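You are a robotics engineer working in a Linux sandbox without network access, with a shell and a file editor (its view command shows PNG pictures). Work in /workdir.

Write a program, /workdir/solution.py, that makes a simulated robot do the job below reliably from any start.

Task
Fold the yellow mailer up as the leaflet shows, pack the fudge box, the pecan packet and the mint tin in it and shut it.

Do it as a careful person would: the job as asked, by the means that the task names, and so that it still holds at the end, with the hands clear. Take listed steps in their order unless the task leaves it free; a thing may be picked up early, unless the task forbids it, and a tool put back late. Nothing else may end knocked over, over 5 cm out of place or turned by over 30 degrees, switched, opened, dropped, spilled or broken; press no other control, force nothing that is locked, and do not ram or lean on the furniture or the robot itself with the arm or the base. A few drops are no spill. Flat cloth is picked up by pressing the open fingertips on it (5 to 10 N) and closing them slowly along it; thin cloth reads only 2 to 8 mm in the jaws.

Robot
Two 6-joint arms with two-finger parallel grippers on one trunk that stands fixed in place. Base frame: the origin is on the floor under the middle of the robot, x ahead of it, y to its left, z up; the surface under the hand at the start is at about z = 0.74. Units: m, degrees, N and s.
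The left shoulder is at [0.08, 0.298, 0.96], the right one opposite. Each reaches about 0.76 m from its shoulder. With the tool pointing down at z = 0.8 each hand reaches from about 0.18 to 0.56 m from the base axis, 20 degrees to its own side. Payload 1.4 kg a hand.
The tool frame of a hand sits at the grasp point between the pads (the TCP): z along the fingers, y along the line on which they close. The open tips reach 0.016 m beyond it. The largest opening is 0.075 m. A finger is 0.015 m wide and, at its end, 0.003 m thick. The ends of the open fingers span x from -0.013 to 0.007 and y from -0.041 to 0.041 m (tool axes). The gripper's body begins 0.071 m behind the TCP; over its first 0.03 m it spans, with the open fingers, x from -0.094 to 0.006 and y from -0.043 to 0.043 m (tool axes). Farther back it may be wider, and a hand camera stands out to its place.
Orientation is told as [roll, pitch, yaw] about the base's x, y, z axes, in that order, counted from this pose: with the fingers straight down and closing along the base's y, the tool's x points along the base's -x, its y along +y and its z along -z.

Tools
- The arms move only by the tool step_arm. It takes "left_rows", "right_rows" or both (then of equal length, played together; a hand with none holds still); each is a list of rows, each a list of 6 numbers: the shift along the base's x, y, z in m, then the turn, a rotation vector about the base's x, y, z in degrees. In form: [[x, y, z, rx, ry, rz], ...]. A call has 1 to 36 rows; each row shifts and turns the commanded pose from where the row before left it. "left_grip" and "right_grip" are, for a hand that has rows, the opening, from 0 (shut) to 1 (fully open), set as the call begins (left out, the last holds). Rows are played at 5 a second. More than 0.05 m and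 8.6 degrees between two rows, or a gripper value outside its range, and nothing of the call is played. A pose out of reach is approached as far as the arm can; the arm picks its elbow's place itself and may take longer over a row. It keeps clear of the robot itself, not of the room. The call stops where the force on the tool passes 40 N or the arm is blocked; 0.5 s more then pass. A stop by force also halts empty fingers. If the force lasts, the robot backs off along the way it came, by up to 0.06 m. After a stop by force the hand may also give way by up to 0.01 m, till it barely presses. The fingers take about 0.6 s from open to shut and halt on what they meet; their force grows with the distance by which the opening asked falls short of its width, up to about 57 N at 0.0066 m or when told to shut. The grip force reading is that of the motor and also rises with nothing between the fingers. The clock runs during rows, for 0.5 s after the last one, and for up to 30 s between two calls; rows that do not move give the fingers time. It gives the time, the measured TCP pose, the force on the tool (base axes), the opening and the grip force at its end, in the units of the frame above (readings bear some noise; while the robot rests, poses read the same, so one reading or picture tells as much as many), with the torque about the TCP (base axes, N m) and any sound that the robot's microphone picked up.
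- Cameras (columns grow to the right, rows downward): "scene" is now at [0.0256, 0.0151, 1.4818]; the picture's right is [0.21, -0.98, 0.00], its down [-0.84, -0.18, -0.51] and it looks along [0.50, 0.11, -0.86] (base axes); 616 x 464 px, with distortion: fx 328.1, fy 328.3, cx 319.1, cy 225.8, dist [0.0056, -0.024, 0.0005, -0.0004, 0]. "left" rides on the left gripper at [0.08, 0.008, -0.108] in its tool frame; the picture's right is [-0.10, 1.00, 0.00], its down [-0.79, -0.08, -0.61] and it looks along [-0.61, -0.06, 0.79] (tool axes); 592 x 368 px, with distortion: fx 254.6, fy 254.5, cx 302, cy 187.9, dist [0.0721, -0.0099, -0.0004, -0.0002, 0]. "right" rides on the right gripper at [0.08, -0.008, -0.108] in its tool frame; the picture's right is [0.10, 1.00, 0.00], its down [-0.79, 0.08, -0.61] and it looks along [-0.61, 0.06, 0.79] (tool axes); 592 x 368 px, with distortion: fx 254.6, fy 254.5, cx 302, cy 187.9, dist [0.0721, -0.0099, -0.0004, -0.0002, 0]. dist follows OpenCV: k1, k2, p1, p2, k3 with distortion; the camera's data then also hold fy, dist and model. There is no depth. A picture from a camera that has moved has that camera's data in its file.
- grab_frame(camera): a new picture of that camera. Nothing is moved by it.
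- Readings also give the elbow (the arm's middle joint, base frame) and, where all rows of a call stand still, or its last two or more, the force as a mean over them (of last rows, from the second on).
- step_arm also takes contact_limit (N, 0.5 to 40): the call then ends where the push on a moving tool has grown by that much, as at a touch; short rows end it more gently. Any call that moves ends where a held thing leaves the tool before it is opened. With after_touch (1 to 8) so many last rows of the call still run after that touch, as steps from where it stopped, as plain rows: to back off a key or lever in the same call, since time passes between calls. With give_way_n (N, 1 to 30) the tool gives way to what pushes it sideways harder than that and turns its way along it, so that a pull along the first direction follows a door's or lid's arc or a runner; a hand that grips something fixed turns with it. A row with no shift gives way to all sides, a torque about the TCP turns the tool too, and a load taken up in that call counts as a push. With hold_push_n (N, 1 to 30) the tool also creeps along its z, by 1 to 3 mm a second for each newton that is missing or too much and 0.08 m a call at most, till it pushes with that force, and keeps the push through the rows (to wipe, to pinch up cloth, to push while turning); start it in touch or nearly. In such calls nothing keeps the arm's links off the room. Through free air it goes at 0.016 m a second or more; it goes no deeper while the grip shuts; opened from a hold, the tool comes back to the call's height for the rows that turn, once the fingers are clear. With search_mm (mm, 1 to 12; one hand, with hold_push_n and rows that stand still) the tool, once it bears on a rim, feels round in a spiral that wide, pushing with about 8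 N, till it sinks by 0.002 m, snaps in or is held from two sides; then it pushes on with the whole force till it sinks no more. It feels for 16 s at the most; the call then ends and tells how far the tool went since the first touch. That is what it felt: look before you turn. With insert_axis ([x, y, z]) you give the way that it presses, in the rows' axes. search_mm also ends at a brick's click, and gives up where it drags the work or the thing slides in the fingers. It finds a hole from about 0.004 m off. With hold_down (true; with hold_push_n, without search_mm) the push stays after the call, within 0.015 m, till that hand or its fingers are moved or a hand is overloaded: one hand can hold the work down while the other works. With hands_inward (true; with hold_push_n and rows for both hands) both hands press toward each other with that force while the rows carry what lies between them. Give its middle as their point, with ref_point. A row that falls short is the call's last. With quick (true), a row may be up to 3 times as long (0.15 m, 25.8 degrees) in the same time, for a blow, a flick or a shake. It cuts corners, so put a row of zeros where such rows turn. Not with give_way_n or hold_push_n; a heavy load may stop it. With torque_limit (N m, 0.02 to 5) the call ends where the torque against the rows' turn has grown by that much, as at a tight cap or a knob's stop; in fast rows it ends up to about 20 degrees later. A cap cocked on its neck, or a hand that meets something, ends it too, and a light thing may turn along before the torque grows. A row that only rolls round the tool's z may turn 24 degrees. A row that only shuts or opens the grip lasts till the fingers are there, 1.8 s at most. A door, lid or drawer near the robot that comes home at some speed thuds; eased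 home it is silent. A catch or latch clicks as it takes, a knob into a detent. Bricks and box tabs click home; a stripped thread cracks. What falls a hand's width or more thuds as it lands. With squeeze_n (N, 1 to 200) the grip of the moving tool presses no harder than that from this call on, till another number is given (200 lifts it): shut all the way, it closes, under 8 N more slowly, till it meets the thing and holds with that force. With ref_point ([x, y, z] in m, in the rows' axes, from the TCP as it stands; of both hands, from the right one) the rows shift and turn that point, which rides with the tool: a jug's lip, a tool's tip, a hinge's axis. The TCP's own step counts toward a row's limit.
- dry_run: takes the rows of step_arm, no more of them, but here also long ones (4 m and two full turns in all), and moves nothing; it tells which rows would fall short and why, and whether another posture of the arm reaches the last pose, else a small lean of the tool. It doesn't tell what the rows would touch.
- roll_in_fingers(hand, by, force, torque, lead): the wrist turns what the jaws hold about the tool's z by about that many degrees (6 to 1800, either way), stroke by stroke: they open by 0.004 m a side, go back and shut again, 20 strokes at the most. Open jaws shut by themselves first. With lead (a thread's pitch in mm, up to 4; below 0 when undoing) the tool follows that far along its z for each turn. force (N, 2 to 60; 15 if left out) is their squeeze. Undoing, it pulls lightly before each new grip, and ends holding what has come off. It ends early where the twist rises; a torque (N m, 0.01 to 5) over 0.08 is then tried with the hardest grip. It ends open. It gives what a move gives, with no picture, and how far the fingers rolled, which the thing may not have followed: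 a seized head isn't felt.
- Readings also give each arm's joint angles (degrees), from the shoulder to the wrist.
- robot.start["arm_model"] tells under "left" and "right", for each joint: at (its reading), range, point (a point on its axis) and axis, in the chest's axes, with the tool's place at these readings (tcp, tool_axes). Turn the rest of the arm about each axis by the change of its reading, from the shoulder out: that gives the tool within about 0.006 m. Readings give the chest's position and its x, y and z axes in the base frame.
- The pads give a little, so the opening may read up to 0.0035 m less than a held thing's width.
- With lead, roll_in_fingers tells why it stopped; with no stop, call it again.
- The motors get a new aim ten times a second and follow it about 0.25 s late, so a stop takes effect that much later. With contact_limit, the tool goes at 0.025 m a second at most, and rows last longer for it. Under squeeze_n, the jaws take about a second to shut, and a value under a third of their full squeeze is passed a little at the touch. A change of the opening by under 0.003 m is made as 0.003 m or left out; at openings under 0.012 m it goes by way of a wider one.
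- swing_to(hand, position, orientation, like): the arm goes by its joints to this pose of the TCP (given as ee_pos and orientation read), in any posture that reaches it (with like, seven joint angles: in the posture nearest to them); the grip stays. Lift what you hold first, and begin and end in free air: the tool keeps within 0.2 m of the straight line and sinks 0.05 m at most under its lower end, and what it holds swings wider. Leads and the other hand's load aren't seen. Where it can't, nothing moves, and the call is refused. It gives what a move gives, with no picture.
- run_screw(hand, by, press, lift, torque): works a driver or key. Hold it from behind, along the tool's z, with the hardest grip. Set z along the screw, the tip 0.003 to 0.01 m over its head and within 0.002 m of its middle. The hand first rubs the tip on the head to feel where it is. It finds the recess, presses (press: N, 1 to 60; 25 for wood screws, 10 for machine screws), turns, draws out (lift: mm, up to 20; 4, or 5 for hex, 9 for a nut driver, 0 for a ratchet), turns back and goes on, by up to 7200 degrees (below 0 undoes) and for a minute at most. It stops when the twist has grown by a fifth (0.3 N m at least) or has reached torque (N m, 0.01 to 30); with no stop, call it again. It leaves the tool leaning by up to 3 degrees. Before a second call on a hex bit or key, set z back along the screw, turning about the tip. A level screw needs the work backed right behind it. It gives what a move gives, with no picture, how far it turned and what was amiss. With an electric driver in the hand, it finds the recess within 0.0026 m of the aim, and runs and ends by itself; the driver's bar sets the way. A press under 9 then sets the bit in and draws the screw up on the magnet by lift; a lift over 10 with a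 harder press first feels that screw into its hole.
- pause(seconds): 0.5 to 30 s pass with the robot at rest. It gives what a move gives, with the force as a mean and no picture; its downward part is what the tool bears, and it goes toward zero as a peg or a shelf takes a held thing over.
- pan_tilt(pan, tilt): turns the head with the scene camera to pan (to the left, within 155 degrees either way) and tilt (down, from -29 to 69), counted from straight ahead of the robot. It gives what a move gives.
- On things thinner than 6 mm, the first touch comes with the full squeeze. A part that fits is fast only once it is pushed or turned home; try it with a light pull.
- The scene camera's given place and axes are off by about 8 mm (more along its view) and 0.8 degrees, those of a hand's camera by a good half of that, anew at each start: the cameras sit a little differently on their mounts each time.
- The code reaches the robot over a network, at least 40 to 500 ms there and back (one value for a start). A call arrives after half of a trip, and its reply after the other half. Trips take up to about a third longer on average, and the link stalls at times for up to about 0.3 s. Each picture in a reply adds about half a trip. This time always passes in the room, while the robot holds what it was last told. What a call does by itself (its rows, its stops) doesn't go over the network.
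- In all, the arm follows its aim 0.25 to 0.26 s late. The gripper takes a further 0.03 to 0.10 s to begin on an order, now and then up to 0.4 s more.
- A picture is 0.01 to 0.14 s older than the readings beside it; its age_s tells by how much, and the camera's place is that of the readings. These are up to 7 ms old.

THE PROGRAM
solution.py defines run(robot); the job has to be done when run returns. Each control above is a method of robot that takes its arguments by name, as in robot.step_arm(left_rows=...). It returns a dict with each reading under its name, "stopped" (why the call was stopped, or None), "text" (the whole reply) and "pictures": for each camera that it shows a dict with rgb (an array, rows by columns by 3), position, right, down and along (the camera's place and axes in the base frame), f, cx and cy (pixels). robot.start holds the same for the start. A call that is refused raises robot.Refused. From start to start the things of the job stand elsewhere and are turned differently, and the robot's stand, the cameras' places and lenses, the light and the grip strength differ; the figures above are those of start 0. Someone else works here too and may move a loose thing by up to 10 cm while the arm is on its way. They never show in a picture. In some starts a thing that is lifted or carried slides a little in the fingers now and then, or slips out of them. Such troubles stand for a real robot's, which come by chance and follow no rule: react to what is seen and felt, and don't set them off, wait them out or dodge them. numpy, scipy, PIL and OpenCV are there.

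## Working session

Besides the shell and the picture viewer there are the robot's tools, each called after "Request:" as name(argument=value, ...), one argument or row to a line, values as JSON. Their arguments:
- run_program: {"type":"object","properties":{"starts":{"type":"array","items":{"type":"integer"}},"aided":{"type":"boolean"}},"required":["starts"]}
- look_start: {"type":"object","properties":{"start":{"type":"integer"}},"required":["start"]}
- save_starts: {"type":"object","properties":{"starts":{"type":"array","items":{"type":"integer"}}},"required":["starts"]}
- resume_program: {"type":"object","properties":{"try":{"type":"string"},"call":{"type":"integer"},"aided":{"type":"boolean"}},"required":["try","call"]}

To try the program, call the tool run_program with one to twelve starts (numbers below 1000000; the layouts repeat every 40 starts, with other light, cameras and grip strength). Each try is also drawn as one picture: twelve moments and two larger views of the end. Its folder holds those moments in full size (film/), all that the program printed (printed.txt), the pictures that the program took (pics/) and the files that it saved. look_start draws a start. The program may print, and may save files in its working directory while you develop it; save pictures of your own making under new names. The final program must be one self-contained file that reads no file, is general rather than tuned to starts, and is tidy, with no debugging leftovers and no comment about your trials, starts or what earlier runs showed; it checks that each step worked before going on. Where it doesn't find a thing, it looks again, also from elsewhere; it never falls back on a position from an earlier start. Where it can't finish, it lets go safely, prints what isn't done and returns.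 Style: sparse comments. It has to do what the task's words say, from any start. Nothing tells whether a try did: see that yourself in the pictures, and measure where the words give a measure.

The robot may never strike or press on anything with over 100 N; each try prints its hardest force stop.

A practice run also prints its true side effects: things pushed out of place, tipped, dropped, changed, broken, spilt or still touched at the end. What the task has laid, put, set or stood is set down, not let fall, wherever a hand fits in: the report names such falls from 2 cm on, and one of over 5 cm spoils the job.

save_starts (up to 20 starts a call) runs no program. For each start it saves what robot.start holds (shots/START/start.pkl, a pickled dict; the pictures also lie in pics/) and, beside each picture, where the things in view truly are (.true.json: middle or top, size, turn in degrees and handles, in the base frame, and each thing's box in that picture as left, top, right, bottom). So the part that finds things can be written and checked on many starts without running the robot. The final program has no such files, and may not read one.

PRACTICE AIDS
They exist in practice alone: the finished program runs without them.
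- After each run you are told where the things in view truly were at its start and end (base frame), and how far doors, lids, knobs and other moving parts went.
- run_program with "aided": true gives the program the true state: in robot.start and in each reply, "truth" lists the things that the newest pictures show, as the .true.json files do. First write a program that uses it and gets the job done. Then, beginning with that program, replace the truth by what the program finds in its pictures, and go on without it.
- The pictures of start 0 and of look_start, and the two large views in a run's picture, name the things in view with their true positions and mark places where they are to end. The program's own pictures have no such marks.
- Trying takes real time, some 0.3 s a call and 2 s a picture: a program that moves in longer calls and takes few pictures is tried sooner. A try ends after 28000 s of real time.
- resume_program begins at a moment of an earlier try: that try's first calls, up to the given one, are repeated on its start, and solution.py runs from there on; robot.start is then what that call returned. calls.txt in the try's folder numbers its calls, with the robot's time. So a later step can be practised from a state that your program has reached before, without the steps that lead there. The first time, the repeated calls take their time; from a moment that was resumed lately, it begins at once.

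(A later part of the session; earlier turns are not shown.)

```bash
cd /workdir; grep -v "stops so far: [0-9], the hardest at [0-9]* N$" runs/085_start0/printed.txt | sed 's/stops so far.*N//' | cut -c1-175 | head -120
```

```text
[1] 1s STEP survey
[36] 64s SURVEY gauge [7.92 8.93 0.  ] [1.3] foot [0.74 0.06 0.69 0.44]
[36] 64s STEP clear_table
[37] see q0.98 err(0.1,0.0,-0.0) moved 0/-0  | M[0.4, 0.108, 0.741] y-89 t0 
[38] item pecan packet 1.91 [0.555 0.339] 78 err[-1. -0.] 4 tilt 0
[38] item mint tin 1.87 [ 0.456 -0.309] -2 err[0. 2.] 0 tilt 0
[38] item fudge box 2.29 [0.302 0.411] 24 err[-0. -3.] 2 tilt 0
[41] item mint tin 2.76 [ 0.454 -0.315] 180 err[-2. -4.] 2 tilt 0
[43] grip r[436 26 4] e[-2 3 2] F[-1 1 4] w43.7/9  | M[0.4, 0.108, 0.741] y-89 t0 
[46] set r[502 21 4] e[-4 3 0] F[0 2 8] w43.7/10  | M[0.4, 0.108, 0.741] y-89 t0 
[52] item pecan packet 2.90 [0.552 0.341] 76 err[-4.  2.] 2 tilt 0
[54] grip l[-220 151 5] e[1 2 1] F[0 0 4] w49.1/15  | M[0.4, 0.108, 0.741] y-89 t0 
[57] set l[-322 116 7] e[3 1 -3] F[0 0 6] w49.1/15  | M[0.4, 0.108, 0.741] y-89 t0 
[60] 108s STEP raise_wall front
[60] 108s lead [ 0.   14.61] [   0.42   -0.06 -145.  ] right front -18 1
[63] see q0.98 err(0.2,0.2,-0.1) moved 0/-0  | M[0.4, 0.108, 0.741] y-89 t0 
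  <66>  (the readings are from after the stop); the commanded pose is now the measured one
[66] 121s TROUBLE raise_wall stopped in row 4 (left hand): the force on the tool passed its limit at 40 N (the readings are from after the stop); the commanded pose is now the
[72] see q0.98 err(-0.0,0.3,-0.0) moved 0/0  | M[0.4, 0.108, 0.742] y-89 t0 
[72] 130s STEP raise_wall front
[72] 130s lead [ 0.   14.61] [   0.42   -0.06 -145.  ] right front -18 1
[75] see q0.98 err(0.0,0.5,-0.1) moved 0/-0  | M[0.4, 0.108, 0.742] y-89 t0 
[78] caught l[-42 -92 1] e[4 8 -2] F[-3 -5 23] w64.7/7  | M[0.399, 0.108, 0.742] y-89 t0 
[79] rolled l[-43 -81 26] e[5 6 -4] F[-1 -2 16] w63.2/4  | M[0.399, 0.108, 0.741] y-89 t0 F=41 
[82] caught l[-38 -92 1] e[0 8 -2] F[-2 -3 21] w62.0/6  | M[0.398, 0.108, 0.742] y-89 t0 F=14 
[83] rolled l[-38 -83 25] e[0 9 -4] F[0 -2 14] w59.7/7  | M[0.398, 0.108, 0.741] y-89 t0 F=55 
[85] spanned l[-38 -122 87] e[1 3 2] F[0 1 1] w74.9/0  | M[0.398, 0.108, 0.742] y-89 t0 F=24 
[87] see q0.98 err(0.1,-0.4,0.2) moved 3/0  | M[0.398, 0.108, 0.742] y-89 t0 F=24 
[89] see q0.96 err(0.1,-0.5,0.2) moved 0/-0  | M[0.398, 0.108, 0.742] y-89 t0 F=24 
[90] scooped r[-40 -90 21] e[4 3 -4] F[2 -3 2] w44.9/0  | M[0.398, 0.108, 0.742] y-89 t0 F=24 
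[91] pinched r[-44 -74 46] e[7 -6 -6] F[-1 0 0] w2.7/57  | M[0.401, 0.111, 0.745] y-90 t3 F=50 B=3 rbe=1 
[93] let go r[-42 -64 57] e[5 6 -9] F[0 0 1] w2.7/57  | M[0.415, -0.062, 0.75] y123 t5 F=82 B=3 lbe=2 rbe=1 lo=2 
[98] see q0.98 err(0.4,-0.7,-0.1) moved 15/-4 F~48 | M[0.395, -0.078, 0.742] y120 t0 lbe=1 lw=1 
[100] see q0.98 err(0.2,-0.8,-0.1) moved 0/-0 F~48 | M[0.395, -0.078, 0.742] y120 t0 F=47 rbe=1 rw=1 
[102] pinched l[115 -67 36] e[2 -2 -1] F[1 0 0] w2.0/57  | M[0.4, -0.084, 0.742] y120 t0 F=46 rfe=21 rbe=1 rw=1 
[103] top l[115 -17 27] e[4 -11 -2] F[2 2 8] w2.3/57  | M[0.388, -0.057, 0.744] y84 t1 F=141 lfe=-6 rfe=-7 rbe=1 lo=-2 ro=1 rw=1 
[104] back l[121 -56 35] e[-1 -3 1] F[1 -1 0] w2.0/57  | M[0.4, 0.04, 0.742] y110 t0 F=81 lfe=-1 rfe=-6 rbe=1 rw=1 
[104] let go l[121 -56 35] e[-1 -3 1] F[1 -1 0] w2.0/57  | M[0.4, 0.04, 0.742] y110 t0 F=81 lfe=-1 rfe=-6 rbe=1 rw=1 
[109] see q0.98 err(0.8,-0.5,0.0) moved 14/6  | M[0.399, 0.039, 0.742] y110 t0 F=73 rfe=-2 rbe=1 lw=1 
[109] 223s STEP raise_wall back
[109] 223s lead [0.   4.29] [  0.39   0.06 -35.  ] left front 18 -1
[111] see q0.98 err(0.7,-0.6,0.0) moved 0/0  | M[0.399, 0.039, 0.742] y110 t0 F=73 lfe=-1 rfe=-2 lbe=1 rbe=1 
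[113] pinched l[43 -65 44] e[0 -3 2] F[1 1 4] w2.3/57  | M[0.4, 0.039, 0.741] y110 t0 F=71 lfe=-1 rfe=-2 lbe=1 rbe=1 
[114] let go l[44 -56 46] e[-1 -2 2] F[0 -2 2] w2.3/58  | M[0.384, 0.051, 0.742] y-126 t0 F=83 lfe=-1 rfe=-2 lbe=1 rbe=1 
[119] see q0.97 err(-0.6,-1.8,-0.0) moved 2/0  | M[0.384, 0.051, 0.742] y-126 t0 F=73 lfe=-1 
[122] see q0.93 err(0.6,-7.2,1.9) moved 5/2  | M[0.384, 0.051, 0.742] y-126 t0 F=73 rfe=-2 lbe=1 rbe=1 rw=1 
[125] caught l[118 81 7] e[-6 3 -8] F[2 1 14] w52.6/11  | M[0.383, 0.05, 0.742] y-126 t0 F=73 rfe=-2 lbe=1 rbe=1 rw=1 
[126] rolled l[110 81 22] e[-6 3 -4] F[1 -1 14] w45.2/13  | M[0.384, 0.051, 0.742] y-126 t0 F=73 rfe=-2 lbe=1 rbe=41 rw=1 
[129] caught l[120 89 8] e[-8 -5 -8] F[2 1 14] w46.4/5  | M[0.384, 0.051, 0.742] y-126 t0 F=72 rfe=-2 lbe=1 rw=1 
[130] rolled l[111 89 22] e[-9 -5 -6] F[2 1 14] w45.2/10  | M[0.384, 0.051, 0.742] y-126 t0 F=72 rfe=-2 lbe=1 rbe=40 rw=1 
[132] spanned l[152 86 88] e[-3 1 1] F[1 0 0] w64.0/0  | M[0.384, 0.051, 0.742] y-126 t0 F=72 rfe=-2 lbe=1 rbe=14 rw=1 
[134] see q0.97 err(-1.0,-1.6,-0.2) moved 6/-2  | M[0.384, 0.051, 0.742] y-126 t0 F=72 lfe=-1 
[136] see q0.97 err(-1.1,-1.9,-0.2) moved 0/-0  | M[0.384, 0.051, 0.742] y-126 t0 F=72 rfe=-2 lbe=1 rbe=14 rw=1 
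[137] scooped r[108 89 18] e[-1 0 -3] F[1 0 1] w44.5/0  | M[0.388, 0.058, 0.742] y-126 t0 F=72 rfe=-2 lbe=1 rbe=15 rw=1 
[138] pinched r[97 89 35] e[10 0 -9] F[-1 1 -1] w2.0/57  | M[0.401, 0.069, 0.741] y-128 t0 F=72 rfe=-2 lbe=1 rbe=51 rw=1 
[140] top r[112 14 27] e[6 14 -3] F[3 -2 10] w2.3/57  | M[0.383, 0.045, 0.746] y-82 t3 F=70 B=140 rfe=-2 lbe=-5 rbe=-6 ro=2 rt=1 rw=1 
[141] back r[121 70 38] e[-1 -7 -3] F[-1 -2 0] w2.0/58  | M[0.42, 0.013, 0.742] y-103 t0 F=70 B=76 rfe=-2 lbe=-1 rbe=-12 rt=1 rw=1 
[141] let go r[121 70 38] e[-1 -7 -3] F[-1 -2 0] w2.0/58  | M[0.42, 0.013, 0.742] y-103 t0 F=70 B=76 rfe=-2 lbe=-1 rbe=-12 rt=1 rw=1 
[146] see q0.96 err(0.0,-2.5,-0.0) moved 34/-12 rbe~-1 B~67 | M[0.417, 0.013, 0.741] y-103 t0 F=70 lfe=-1 rt=1 
[146] 309s STEP fold_ears left
[148] see q0.96 err(-1.7,-3.7,-0.8) moved 2/-1 rbe~-1 B~66 | M[0.417, 0.013, 0.741] y-103 t0 F=70 B=67 lfe=-1 rfe=-2 rt=1 rw=1 
[150] pinched r[64 -66 45] e[1 0 0] F[1 -1 1] w2.7/57  | M[0.417, 0.014, 0.742] y-103 t0 F=71 B=67 lfe=-1 rfe=-2 lbe=-1 rt=1 rw=1 
[153] see q0.97 err(-1.3,0.2,0.5) moved 6/-0 rbe~-1 B~65 | M[0.394, -0.013, 0.741] y-92 t0 F=87 B=64 lfe=-1 rfe=-2 rbe=-3 rt=1 rw=1 
[153] held r[63 -60 47] e[-3 0 1] F[0 2 4] w2.7/57  | M[0.394, -0.013, 0.741] y-92 t0 F=87 B=64 lfe=-1 rfe=-2 rbe=-3 rt=1 rw=1 
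[157] caught l[-197 -32 3] e[4 5 -4] F[-2 -2 20] w65.9/12  | M[0.394, -0.013, 0.742] y-91 t0 F=87 B=64 lfe=-1 rfe=-2 lbe=-1 rbe=-3 rt=1 
[158] rolled l[-188 -32 26] e[3 5 -5] F[0 -1 15] w62.0/9  | M[0.393, -0.013, 0.742] y-91 t0 F=87 B=64 lfe=-1 rfe=-2 lbe=-1 rbe=-3 lt=1 li=38 rt=1 
[161] caught l[-200 -32 4] e[6 5 -4] F[-1 -1 13] w61.6/9  | M[0.393, -0.012, 0.742] y-91 t0 F=87 B=64 lfe=-1 rfe=-2 lbe=-1 rbe=-3 lt=-4 li=8 rt=1 
[162] rolled l[-188 -32 26] e[5 5 -6] F[-1 -2 16] w61.6/9  | M[0.393, -0.012, 0.742] y-91 t0 F=87 B=64 lfe=-1 rfe=-2 lbe=-1 rbe=-3 li=40 rt=1 
[164] spanned l[-226 -32 88] e[2 1 2] F[1 2 1] w74.5/0  | M[0.393, -0.012, 0.742] y-91 t0 F=87 B=64 lfe=-1 rfe=-2 rbe=-3 li=12 rt=1 
[165] see q0.98 err(0.3,-0.1,-0.1) moved 1/0 rbe~-1 B~64 | M[0.393, -0.012, 0.742] y-91 t0 F=87 B=64 lfe=-1 rfe=-2 rbe=-3 li=12 rt=1 
[167] behind l[-134 77 7] e[10 2 0] F[-3 -1 3] w0.0/20  | M[0.392, -0.012, 0.741] y-91 t0 F=87 B=64 lfe=-1 rfe=-2 lbe=-1 rbe=-3 li=12 rt=1 lw=1 
[168] 90 l[-100 26 22] e[6 5 9] F[-1 2 -1] w0.0/20  | M[0.391, -0.012, 0.741] y-91 t0 F=87 B=68 lfe=-1 rfe=-2 lbe=86 li=12 lw=1 
[169] swept l[-65 37 22] e[2 6 3] F[-1 -2 2] w0.0/19  | M[0.391, -0.012, 0.741] y-91 t0 F=87 B=61 lfe=-1 rfe=-2 lbe=144 lw=1 
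[170] out l[-162 22 88] e[2 -4 2] F[1 0 -1] w0.0/20  | M[0.391, -0.012, 0.741] y-91 t0 F=87 B=61 lfe=-1 rfe=-2 lbe=74 rbe=-3 li=12 lw=1 
[171] see q0.97 err(-0.1,-0.1,0.7) moved 2/1 rbe~-1 B~61 | M[0.391, -0.012, 0.741] y-91 t0 F=87 B=61 lfe=-1 rfe=-2 lbe=74 rbe=-3 li=12 lw=1 
[173] behind l[-124 -81 14] e[0 7 3] F[-1 0 1] w0.0/20  | M[0.391, -0.012, 0.741] y-91 t0 F=87 B=61 lfe=-1 rfe=-2 lbe=74 rbe=-3 li=12 
[174] 90 l[-97 -20 18] e[3 -1 1] F[-1 -1 1] w0.0/20  | M[0.391, -0.013, 0.741] y-91 t0 F=87 B=61 lfe=88 rfe=-2 lbe=74 rbe=-3 li=12 
[175] swept l[-63 -32 16] e[1 -2 3] F[0 2 0] w0.0/20  | M[0.391, -0.013, 0.741] y-91 t0 F=87 B=61 lfe=151 rfe=-2 lbe=74 rbe=-3 li=12 
[176] out l[-160 -15 89] e[0 -3 1] F[0 0 -1] w0.0/20  | M[0.391, -0.013, 0.741] y-91 t0 F=87 B=61 lfe=78 rfe=-2 lbe=74 rbe=-3 li=12 lw=1 
[177] 374s STEP fold_ears right
[177] let go r[63 -60 46] e[-5 2 1] F[0 0 6] w2.7/57  | M[0.391, -0.013, 0.741] y-91 t0 F=87 B=61 lfe=78 rfe=-2 lbe=74 rbe=-3 rw=1 
[182] see q0.97 err(0.0,-1.6,0.2) moved 2/-0 rbe~2 B~61 | M[0.391, -0.013, 0.741] y-91 t0 F=73 lfe=78 rfe=-2 li=12 
[184] see q0.97 err(1.2,-3.0,0.8) moved 2/1 rbe~3 B~59 | M[0.391, -0.013, 0.741] y-91 t0 F=73 B=61 lfe=78 rfe=-2 lbe=74 li=12 lw=1 
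[186] pinched l[-63 -62 45] e[-1 -2 1] F[-1 -1 0] w2.3/57  | M[0.392, -0.015, 0.742] y-91 t1 F=74 B=60 lfe=78 rfe=-2 lbe=74 li=12 lw=1 
[189] see q0.96 err(0.2,-0.7,-0.0) moved 3/0 rbe~4 B~61 | M[0.392, -0.011, 0.741] y-91 t0 F=88 B=61 lfe=78 rfe=-2 lbe=74 li=12 lw=1 
[189] held l[-66 -55 45] e[1 -2 3] F[-1 0 5] w2.3/57  | M[0.392, -0.011, 0.741] y-91 t0 F=88 B=61 lfe=78 rfe=-2 lbe=74 li=12 lw=1 
[193] caught r[198 -33 3] e[-4 6 -3] F[2 -2 17] w69.0/11  | M[0.392, -0.011, 0.742] y-91 t0 F=88 B=61 lfe=78 rfe=-2 lbe=74 rbe=-3 li=12 ri=1 
[194] rolled r[190 -32 27] e[-4 5 -5] F[2 -1 15] w61.2/13  | M[0.392, -0.01, 0.742] y-91 t0 F=88 B=61 lfe=78 rfe=-2 lbe=74 rbe=-3 li=12 rt=2 ri=38 
[197] caught r[200 -33 3] e[-7 6 -3] F[2 -1 13] w62.8/7  | M[0.392, -0.011, 0.742] y-91 t0 F=88 B=61 lfe=78 rfe=-2 lbe=74 rbe=-3 li=12 rt=-3 ri=9 
[198] rolled r[190 -32 27] e[-6 5 -6] F[2 -2 17] w61.6/6  | M[0.392, -0.011, 0.742] y-91 t0 F=88 B=61 lfe=78 rfe=-2 lbe=74 rbe=-3 li=12 ri=44 
[200] spanned r[227 -31 90] e[-1 -1 0] F[-2 2 -1] w74.9/0  | M[0.392, -0.011, 0.742] y-91 t0 F=88 B=60 lfe=78 rfe=-2 lbe=74 li=12 rt=-1 ri=16 
[201] see q0.97 err(-1.8,-0.9,-0.2) moved 2/-0 rbe~4 B~60 | M[0.392, -0.011, 0.742] y-91 t0 F=88 B=60 lfe=78 rfe=-2 lbe=74 li=12 rt=-1 ri=16 
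[203] behind r[125 79 6] e[-1 0 -1] F[0 0 0] w0.0/44  | M[0.392, -0.011, 0.742] y-91 t0 F=88 B=60 lfe=78 lbe=74 rt=-1 ri=16 rw=1 
[204] 90 r[97 28 27] e[-3 5 5] F[1 2 -1] w0.0/43  | M[0.392, -0.011, 0.742] y-92 t0 F=88 B=64 lfe=78 rfe=-1 lbe=74 rbe=94 rt=-1 ri=16 rw=1 
[205] swept r[63 38 25] e[0 6 0] F[1 -2 1] w0.0/44  | M[0.392, -0.011, 0.741] y-92 t0 F=88 B=59 lfe=77 rfe=-1 lbe=74 rbe=145 rt=-1 rw=1 
[206] out r[160 21 89] e[0 -3 1] F[0 0 0] w0.0/44  | M[0.392, -0.011, 0.741] y-92 t0 F=88 B=59 lfe=77 rfe=-1 lbe=74 rbe=74 rt=-1 ri=16 rw=1 
[207] see q0.97 err(-0.3,-1.0,0.6) moved 1/-0 B~59 | M[0.392, -0.011, 0.741] y-92 t0 F=88 B=59 lfe=77 rfe=-1 lbe=74 rbe=74 rt=-1 ri=16 rw=1 
[209] behind r[124 -80 15] e[0 5 2] F[0 1 1] w0.0/44  | M[0.392, -0.011, 0.741] y-92 t0 F=88 B=59 lfe=77 rfe=-1 lbe=74 rbe=74 li=12 rt=-1 ri=16 
[210] 90 r[98 -20 17] e[-4 -1 1] F[2 -1 0] w0.0/44  | M[0.393, -0.01, 0.742] y-91 t0 F=88 B=59 lfe=77 rfe=88 lbe=74 rbe=74 rt=-2 ri=14 
[211] swept r[63 -30 17] e[-1 -4 1] F[0 2 -1] w0.0/44  | M[0.393, -0.01, 0.741] y-91 t0 F=88 B=59 lfe=77 rfe=148 lbe=74 rbe=74 rt=-2 ri=14 
[212] out r[159 -16 89] e[1 -2 1] F[-1 0 -1] w0.0/44  | M[0.393, -0.01, 0.741] y-91 t0 F=88 B=59 lfe=77 rfe=76 lbe=74 rbe=74 rt=-2 ri=14 rw=1 
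[212] 444s STEP fold_sides
[213] see q0.97 err(-0.4,-0.9,0.1) moved 1/1 B~59 | M[0.393, -0.01, 0.741] y-91 t0 F=88 B=59 lfe=77 rfe=76 lbe=74 rbe=74 li=12 rt=-2 ri=14 
[215] under r[196 -19 21] e[1 6 2] F[1 0 -1] w44.5/0  | M[0.393, -0.01, 0.741] y-91 t0 F=88 B=59 lfe=77 rfe=76 lbe=74 rbe=74 li=12 ri=16 
[216] stood r[109 -22 51] e[-17 0 0] F[3 0 2] w44.9/2  | M[0.393, -0.009, 0.741] y-91 t0 F=88 B=62 lfe=77 rfe=76 lbe=74 rbe=66 li=12 ro=11 rt=87.6 ri=36 
  <217>  (the readings are from after the stop); the commanded pose is now the measured one
[217] 453s TROUBLE fold_sides stopped in row 1 (right hand): the force on the tool passed its limit at 40 N (the readings are from after the stop); the commanded pose is now t
Traceback (most recent call last):
  File "/workdir/steps.py", line 170, in pinch
    self.move(hand, (tip,), grip=0, squeeze_n=squeeze, step=.003, hold=4 + (squeeze < 200))
    ~~~~~~~~~^^^^^^^^^^^^^^^^^^^^^^^^^^^^^^^^^^^^^^^^^^^^^^^^^^^^^^^^^^^^^^^^^^^^^^^^^^^^^^
  File "/workdir/core.py", line 204, in move
    return self.play({hand: self.trace(hand, waypoints, step)}, hold, **{(f'{hand}_grip' if k == 'grip' else k): v for k, v in options.items()})
           ~~~~~~~~~^^^^^^^^^^^^^^^^^^^^^^^^^^^^^^^^^^^^^^^^^^^^^^^^^^^^^^^^^^^^^^^^^^^^^^^^^^^^^^^^^^^^^^^^^^^^^^^^^^^^^^^^^^^^^^^^^^^^^^^^^^^^
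  File "/workdir/core.py", line 256, in play
    raise Trouble(self.reply['stopped'] or 'a move fell short')
core.Trouble: stopped in row 1 (right hand): the force on the tool passed its limit at 40 N (the readings are from after the stop); the commanded pose is now the measured one
[217] 453s END 00:29:43 00:37:30
```

```bash
cd /workdir; grep -v "stops so far: [0-9], the hardest at [0-9]* N$" runs/085_start4/printed.txt | cut -c1-175 | head -42
```

```text
[1] 1s STEP survey
[36] 78s SURVEY gauge [5.09 5.82 0.  ] [0.76] foot [ 0.66 -0.2   0.69  0.18]
[36] 78s STEP clear_table
[37] see q0.99 err(0.0,0.0,-0.0) moved 0/-0  | M[0.398, 0.005, 0.741] y-167 t0 
[38] item fudge box 2.21 [0.491 0.418] 132 err[-2. -0.] 1 tilt 0
[38] item pecan packet 2.02 [0.478 0.268] 38 err[-1.  0.] 1 tilt 0
[38] item mint tin 1.73 [ 0.247 -0.205] 54 err[ 1. -2.] 3 tilt 0
[41] item mint tin 1.80 [ 0.246 -0.205] 232 err[ 0. -2.] 1 tilt 0
[43] grip r[209 175 3] e[-5 -2 3] F[1 0 0] w43.5/17  | M[0.398, 0.005, 0.741] y-167 t0 
[46] set r[168 365 2] e[-6 -2 2] F[0 0 3] w43.5/16  | M[0.398, 0.005, 0.741] y-167 t0 
[52] item pecan packet 2.67 [0.474 0.275] 218 err[-5.  7.] 1 tilt 0
[54] grip l[-130 -240 2] e[-2 1 4] F[0 0 2] w49.0/15  | M[0.398, 0.005, 0.741] y-167 t0 
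[57] set l[-75 -363 2] e[-2 2 2] F[0 0 4] w49.0/15  | M[0.398, 0.005, 0.741] y-167 t0 
[60] 129s STEP raise_wall front
[60] 129s lead [0.  0.5] [   0.42   -0.06 -145.  ] left front 18 -1
[63] see q0.99 err(1.5,3.3,-1.1) moved 4/-1  | M[0.398, 0.005, 0.741] y-167 t0 
[66] caught r[40 -89 5] e[-2 3 -5] F[-2 -2 14] w63.0/10  | M[0.397, 0.008, 0.742] y-168 t0 
[67] rolled r[38 -79 21] e[0 3 0] F[-2 -3 8] w52.0/0  | M[0.398, 0.007, 0.742] y-168 t0 F=6 
[70] caught r[29 -91 6] e[10 5 -6] F[-3 -1 14] w61.5/7  | M[0.397, 0.008, 0.742] y-168 t0 F=6 
[71] rolled r[27 -80 25] e[11 4 -5] F[-2 -3 8] w58.2/8  | M[0.397, 0.007, 0.741] y-167 t0 F=44 
[74] caught r[30 -89 6] e[9 3 -6] F[-2 -1 13] w59.7/11  | M[0.397, 0.008, 0.742] y-167 t0 F=19 
[75] rolled r[27 -78 24] e[11 3 -4] F[-3 -2 10] w56.3/10  | M[0.397, 0.008, 0.741] y-167 t0 F=59 
[77] spanned r[26 -120 92] e[4 5 -4] F[0 0 0] w75.0/0  | M[0.397, 0.008, 0.742] y-167 t0 F=27 
[79] see q0.98 err(0.4,0.3,0.2) moved 6/1  | M[0.397, 0.008, 0.742] y-167 t0 
[81] see q0.98 err(0.4,0.3,0.2) moved 0/-0  | M[0.397, 0.008, 0.742] y-167 t0 F=27 
  <82> stops so far: 1, the hardest at 48 N stopped in row 9 (left hand): the force on the tool passed its limit at 48 N (the readings are from after the stop); the commanded 
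[82] 186s TROUBLE raise_wall stopped in row 9 (left hand): the force on the tool passed its limit at 48 N (the readings are from after the stop); the commanded pose is now the
Traceback (most recent call last):
  File "/workdir/steps.py", line 164, in take
    self.move(hand, (start + .03 * way, R), (start,), step=.008, hold=1)
    ~~~~~~~~~^^^^^^^^^^^^^^^^^^^^^^^^^^^^^^^^^^^^^^^^^^^^^^^^^^^^^^^^^^^
  File "/workdir/core.py", line 204, in move
    return self.play({hand: self.trace(hand, waypoints, step)}, hold, **{(f'{hand}_grip' if k == 'grip' else k): v for k, v in options.items()})
           ~~~~~~~~~^^^^^^^^^^^^^^^^^^^^^^^^^^^^^^^^^^^^^^^^^^^^^^^^^^^^^^^^^^^^^^^^^^^^^^^^^^^^^^^^^^^^^^^^^^^^^^^^^^^^^^^^^^^^^^^^^^^^^^^^^^^^
  File "/workdir/core.py", line 256, in play
    raise Trouble(self.reply['stopped'] or 'a move fell short')
core.Trouble: stopped in row 9 (left hand): the force on the tool passed its limit at 48 N (the readings are from after the stop); the commanded pose is now the measured one

During handling of the above exception, another exception occurred:

Traceback (most recent call last):
  File "/workdir/steps.py", line 89, in release
```

```bash
cd /workdir && wc -l core.py see.py sight.py steps.py pack.py job.py dbg.py fake.py solution.py && cat core.py
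```

```text
  258 core.py
  327 see.py
  169 sight.py
  470 steps.py
  176 pack.py
  169 job.py
   73 dbg.py
   60 fake.py
    6 solution.py
 1708 total
import re

import cv2
import numpy as np
from scipy.spatial.transform import Rotation

LEFT, RIGHT = 'left', 'right'
HANDS = (LEFT, RIGHT)
OTHER = {LEFT: RIGHT, RIGHT: LEFT}
SIGN = {LEFT: -1, RIGHT: 1}
X, Y, Z = np.eye(3)
DOWN = np.diag([-1., 1., -1.])
TIP = np.array([-.002, 0, .016])
JOINTS = [0, 1, 3, 4, 5, 6]
FRICTION = np.radians([.28, 1.05, .82, .7, .7, .75])
STIFFNESS = np.array([80, 80, 80, 10, 10, 10.])


class Trouble(Exception):
    pass


class OutOfReach(Trouble):
    pass


class Moved(Trouble):
    pass


def cos(deg):
    return np.cos(np.radians(deg))


def sin(deg):
    return np.sin(np.radians(deg))


def wrap(deg, period=360):
    return (deg + period / 2) % period - period / 2


def unit(v):
    return np.asarray(v, float) / np.linalg.norm(v)


def rotation(v):
    return cv2.Rodrigues(np.asarray(v, float))[0]


def turn(axis, deg):
    return rotation(np.radians(deg) * np.asarray(axis, float))


def rotvec(R):
    v = np.array([R[2, 1] - R[1, 2], R[0, 2] - R[2, 0], R[1, 0] - R[0, 1]]) / 2
    s = np.linalg.norm(v)
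    return v if s < 1e-9 else v * np.arctan2(s, (np.trace(R) - 1) / 2) / s


class Chain:
    """An arm's kinematics; error holds its joints' offsets and the shift and turn of its shoulder."""

    def __init__(self, start, name, error=np.zeros(12)):
        model = start['arm_model'][name]
        chest = np.array(start['chest axes']).T
        C, shoulder = rotation(error[9:]) @ chest, np.array(model['point'][0])
        origin = start['chest position'] + chest @ shoulder + error[6:9]
        self.q0 = np.radians(np.array(model['at'])[JOINTS]) - error[:6]
        self.low, self.high = np.radians(np.array(model['range'])[JOINTS]).T
        self.points = (np.array(model['point'])[JOINTS] - shoulder) @ C.T + origin
        self.axes = [unit(C @ a) for a in np.array(model['axis'])[JOINTS]]
        self.R0 = Rotation.from_matrix(C @ np.array(model['tool_axes']).T).as_matrix()
        self.tip0 = C @ (model['tcp'] - shoulder) + origin + self.R0 @ TIP

    def forward(self, q):
        R, t, axes, points = np.eye(3), np.zeros(3), [], []
        for axis, point, angle in zip(self.axes, self.points, q - self.q0):
            axes.append(R @ axis)
            points.append(R @ point + t)
            R = R @ rotation(axis * angle)
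            t = points[-1] - R @ point
        tip = R @ self.tip0 + t
        return tip, R @ self.R0, np.array(axes), np.cross(axes, tip - points)

    def solve(self, tip, R, q, slack=0., weight=.2):
        low, high = self.low - slack, self.high + slack
        for _ in range(40):
            p, Rq, axes, levers = self.forward(q)
            error = np.r_[tip - p, weight * rotvec(R @ Rq.T)]
            J = np.hstack([levers, weight * axes])
            for _ in range(3):
                dq = np.linalg.solve(J @ J.T + 1e-5 * np.eye(6), J @ error)
                stuck = (q <= low) & (dq < 0) | (q >= high) & (dq > 0)
                if not stuck.any():
                    break
                J[stuck] = 0
            if error @ error < 1e-10 or np.abs(dq).max() < 1e-5:
                break
            q = np.clip(q + dq * min(1, .4 / np.abs(dq).max()), low, high)
        return q, np.linalg.norm(error)

    def nearly(self, tip, R, q):
        """A posture that reaches the point, with the hand turned a little otherwise where it has to be."""
        exact, error = self.solve(tip, R, q)
        if error > 5e-4:
            exact, error = self.solve(tip, R, q, -.02, .02)
        if error > .005:
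            raise OutOfReach(f'a hand cannot reach {np.round(tip, 3)}')
        return exact


class Arm:
    """One arm as its motors read and as it really stands, and the aim that it was last given."""

    def __init__(self, start, name):
        self.name = name
        self.read = self.real = Chain(start, name)
        self.rest(start)

    def rest(self, reply):
        self.command, self.q, self.drag, self.force = self.pose(reply), self.joints(reply), np.zeros(6), np.zeros(6)

    def pose(self, reply):
        R = Rotation.from_euler('xyz', reply[self.name + '_orientation'], degrees=True).as_matrix() @ DOWN
        return np.array(reply[self.name + '_ee_pos']), R

    def joints(self, reply):
        p, R = self.pose(reply)
        return self.read.solve(p + R @ TIP, R, np.radians(np.array(reply[self.name + '_joint angles'])[JOINTS]), .1)[0]

    def place(self, q=None):
        return self.real.forward(self.q if q is None else q)[:2]

    def posture(self, tip, R):
        for seed in (self.q, np.radians([0, 40, 80, 40, 90, 0]), np.radians([0, 40, 60, 40, 90 + 40 * SIGN[self.name], 0])):
            q, error = self.real.solve(tip, R, seed)
            if error < 5e-4:
                return q
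        raise OutOfReach(f'the {self.name} hand cannot reach {np.round(tip, 3)}')

    def room(self, q):
        """How far a posture is from the joints' ends in degrees, and from the robot's body in like measure."""
        tip, R = self.place(q)
        wrist, camera = tip - .2 * R[:, 2], tip + R @ [.083, 0, -.128]
        gaps = (max(tip[0] - .21, min(tip[0] - .1, abs(tip[1]) - .17)), max(wrist[0] - .185, abs(wrist[1]) - .45), max(camera[0] - .14, abs(camera[1]) - .42),
                np.linalg.norm((wrist - self.real.points[0])[:2]) - .175)
        return min(np.degrees(np.r_[q - self.real.low, self.real.high - q, q[2] - .4, 1.1 + SIGN[self.name] * q[0]]).min(), 400 * min(gaps))

    def margin(self, poses):
        try:
            q, least = self.posture(*poses[0][:2]), 90
        except OutOfReach:
            return -1
        for pose in poses:
            q, error = self.real.solve(*pose[:2], q)
            least = min(least, self.room(q) if error < 5e-4 else -1)
        return least

    def aim(self, q, drag, force):
        """The TCP command that holds posture q against the joints' friction and pushes with this force."""
        axes, levers = self.real.forward(q)[2:]
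        J = np.hstack([levers, axes])
        q = q + FRICTION * drag + J @ force / STIFFNESS
        tip, R = self.read.forward(np.clip(q, self.read.low + .002, self.read.high - .002))[:2]
        return tip - R @ TIP, R


class Body:
    """Moves the fingertips along waypoints (tip, axes, force); None keeps what was."""

    def __init__(self, robot):
        self.robot = robot
        self.reply = robot.start
        self.loaded = False
        self.arm = {h: Arm(robot.start, h) for h in HANDS}

    def call(self, name, **args):
        reply = getattr(self.robot, name)(**args)
        self.reply = {**self.reply, **reply}
        return self.reply

    def felt(self, hand):
        arm = self.arm[hand]
        return arm.place(arm.joints(self.reply))

    def tip(self, hand):
        return self.felt(hand)[0]

    def trace(self, hand, waypoints, step):
        arm = self.arm[hand]
        q, (tip, R), force, track = arm.q, arm.place(), arm.force, []
        for waypoint in waypoints:
            goal = [old if new is None else np.array(new, float) for new, old in zip(list(waypoint) + [None] * 2, (tip, R, force))]
            swing, goal[2] = rotvec(goal[1] @ R.T), np.r_[goal[2], 0, 0, 0][:6]
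            n = int(max(np.linalg.norm(goal[0] - tip) / step, np.linalg.norm(swing) / .1, np.linalg.norm(goal[2] - force) / 3) - .01) + 1
            for u in np.arange(1, n + 1) / n:
                q = arm.real.nearly(tip + u * (goal[0] - tip), rotation(u * swing) @ R, q)
                track.append((q, force + u * (goal[2] - force)))
            tip, R, force = goal
        return track

    def move(self, hand, *waypoints, step=.03, hold=0, **options):
        return self.play({hand: self.trace(hand, waypoints, step)}, hold, **{(f'{hand}_grip' if k == 'grip' else k): v for k, v in options.items()})

    def swing(self, hand, tip, R, shift=0):
        """The way to a pose, or to a place so far from it, by the joints, as a track."""
        arm = self.arm[hand]
        goal = arm.real.nearly(tip + shift, R, arm.posture(tip, R))
        start, R0 = arm.place()
        n = int(max(np.abs(goal - arm.q).max() / .13, np.linalg.norm(tip + shift - start) / .04, np.linalg.norm(rotvec(R @ R0.T)) / .12)) + 1
        return [(arm.q + (goal - arm.q) * k / n, np.zeros(6)) for k in range(1, n + 1)]

    def glide(self, hand, tip, R):
        """Like a swing, but the fingertips keep to the straight line."""
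        arm, track = self.arm[hand], self.swing(hand, tip, R)
        line = np.linspace(arm.place()[0], tip, len(track) + 1)[1:]
        return [(arm.real.nearly(point, arm.place(q)[1], q), force) for point, (q, force) in zip(line, track)]

    def play(self, tracks, hold=0, **options):
        length = max(map(len, tracks.values())) + hold
        states = {h: [(self.arm[h].q, self.arm[h].drag, self.arm[h].force, self.arm[h].command)] for h in tracks}
        for i in range(length):
            new = {}
            for h, track in tracks.items():
                q, force = track[min(i, len(track) - 1)]
                last = states[h][-1]
                drag = np.clip(last[1] + (q - last[0]) / np.radians(.15), -1, 1)
                p, R = self.arm[h].aim(q, drag, force)
                new[h] = q, drag, force, p - last[3][0], rotvec(R @ last[3][1].T)
            parts = int(max(max(np.linalg.norm(s[3]) / .049, np.linalg.norm(s[4]) / .146) for s in new.values())) + 1
            for h, (q, drag, force, shift, swing) in new.items():
                for _ in range(parts):
                    p, R = states[h][-1][3]
                    states[h].append((q, drag, force, (p + shift / parts, rotation(swing / parts) @ R)))
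        count = len(next(iter(states.values()))) - 1
        for first in range(0, count, 36):
            last = min(first + 36, count)
            for h, track in states.items():
                poses = [s[3] for s in track[first:last + 1]]
                options[h + '_rows'] = [np.r_[b[0] - a[0], np.degrees(rotvec(b[1] @ a[1].T))].tolist() for a, b in zip(poses, poses[1:])]
                arm = self.arm[h]
                arm.q, arm.drag, arm.force, arm.command = track[last]
            self.call('step_arm', **options)
            short, slipped = 'out of reach' in self.reply['text'], re.search(r'row (\d+).*left the tool', self.reply['text'])
            if slipped and not self.loaded:
                done = min(first + int(slipped[1]), count)
                for h, track in states.items():
                    arm = self.arm[h]
                    arm.q, arm.drag, arm.force, arm.command = *track[done][:3], arm.pose(self.reply)
                return self.play({h: [(s[0], s[2]) for s in track[done:]] for h, track in states.items()}, **options)
            if short or self.reply['stopped']:
                for h in tracks:
                    self.arm[h].rest(self.reply)
                if short or 'contact_limit' not in options:
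                    raise Trouble(self.reply['stopped'] or 'a move fell short')
                break
        return self.reply
```

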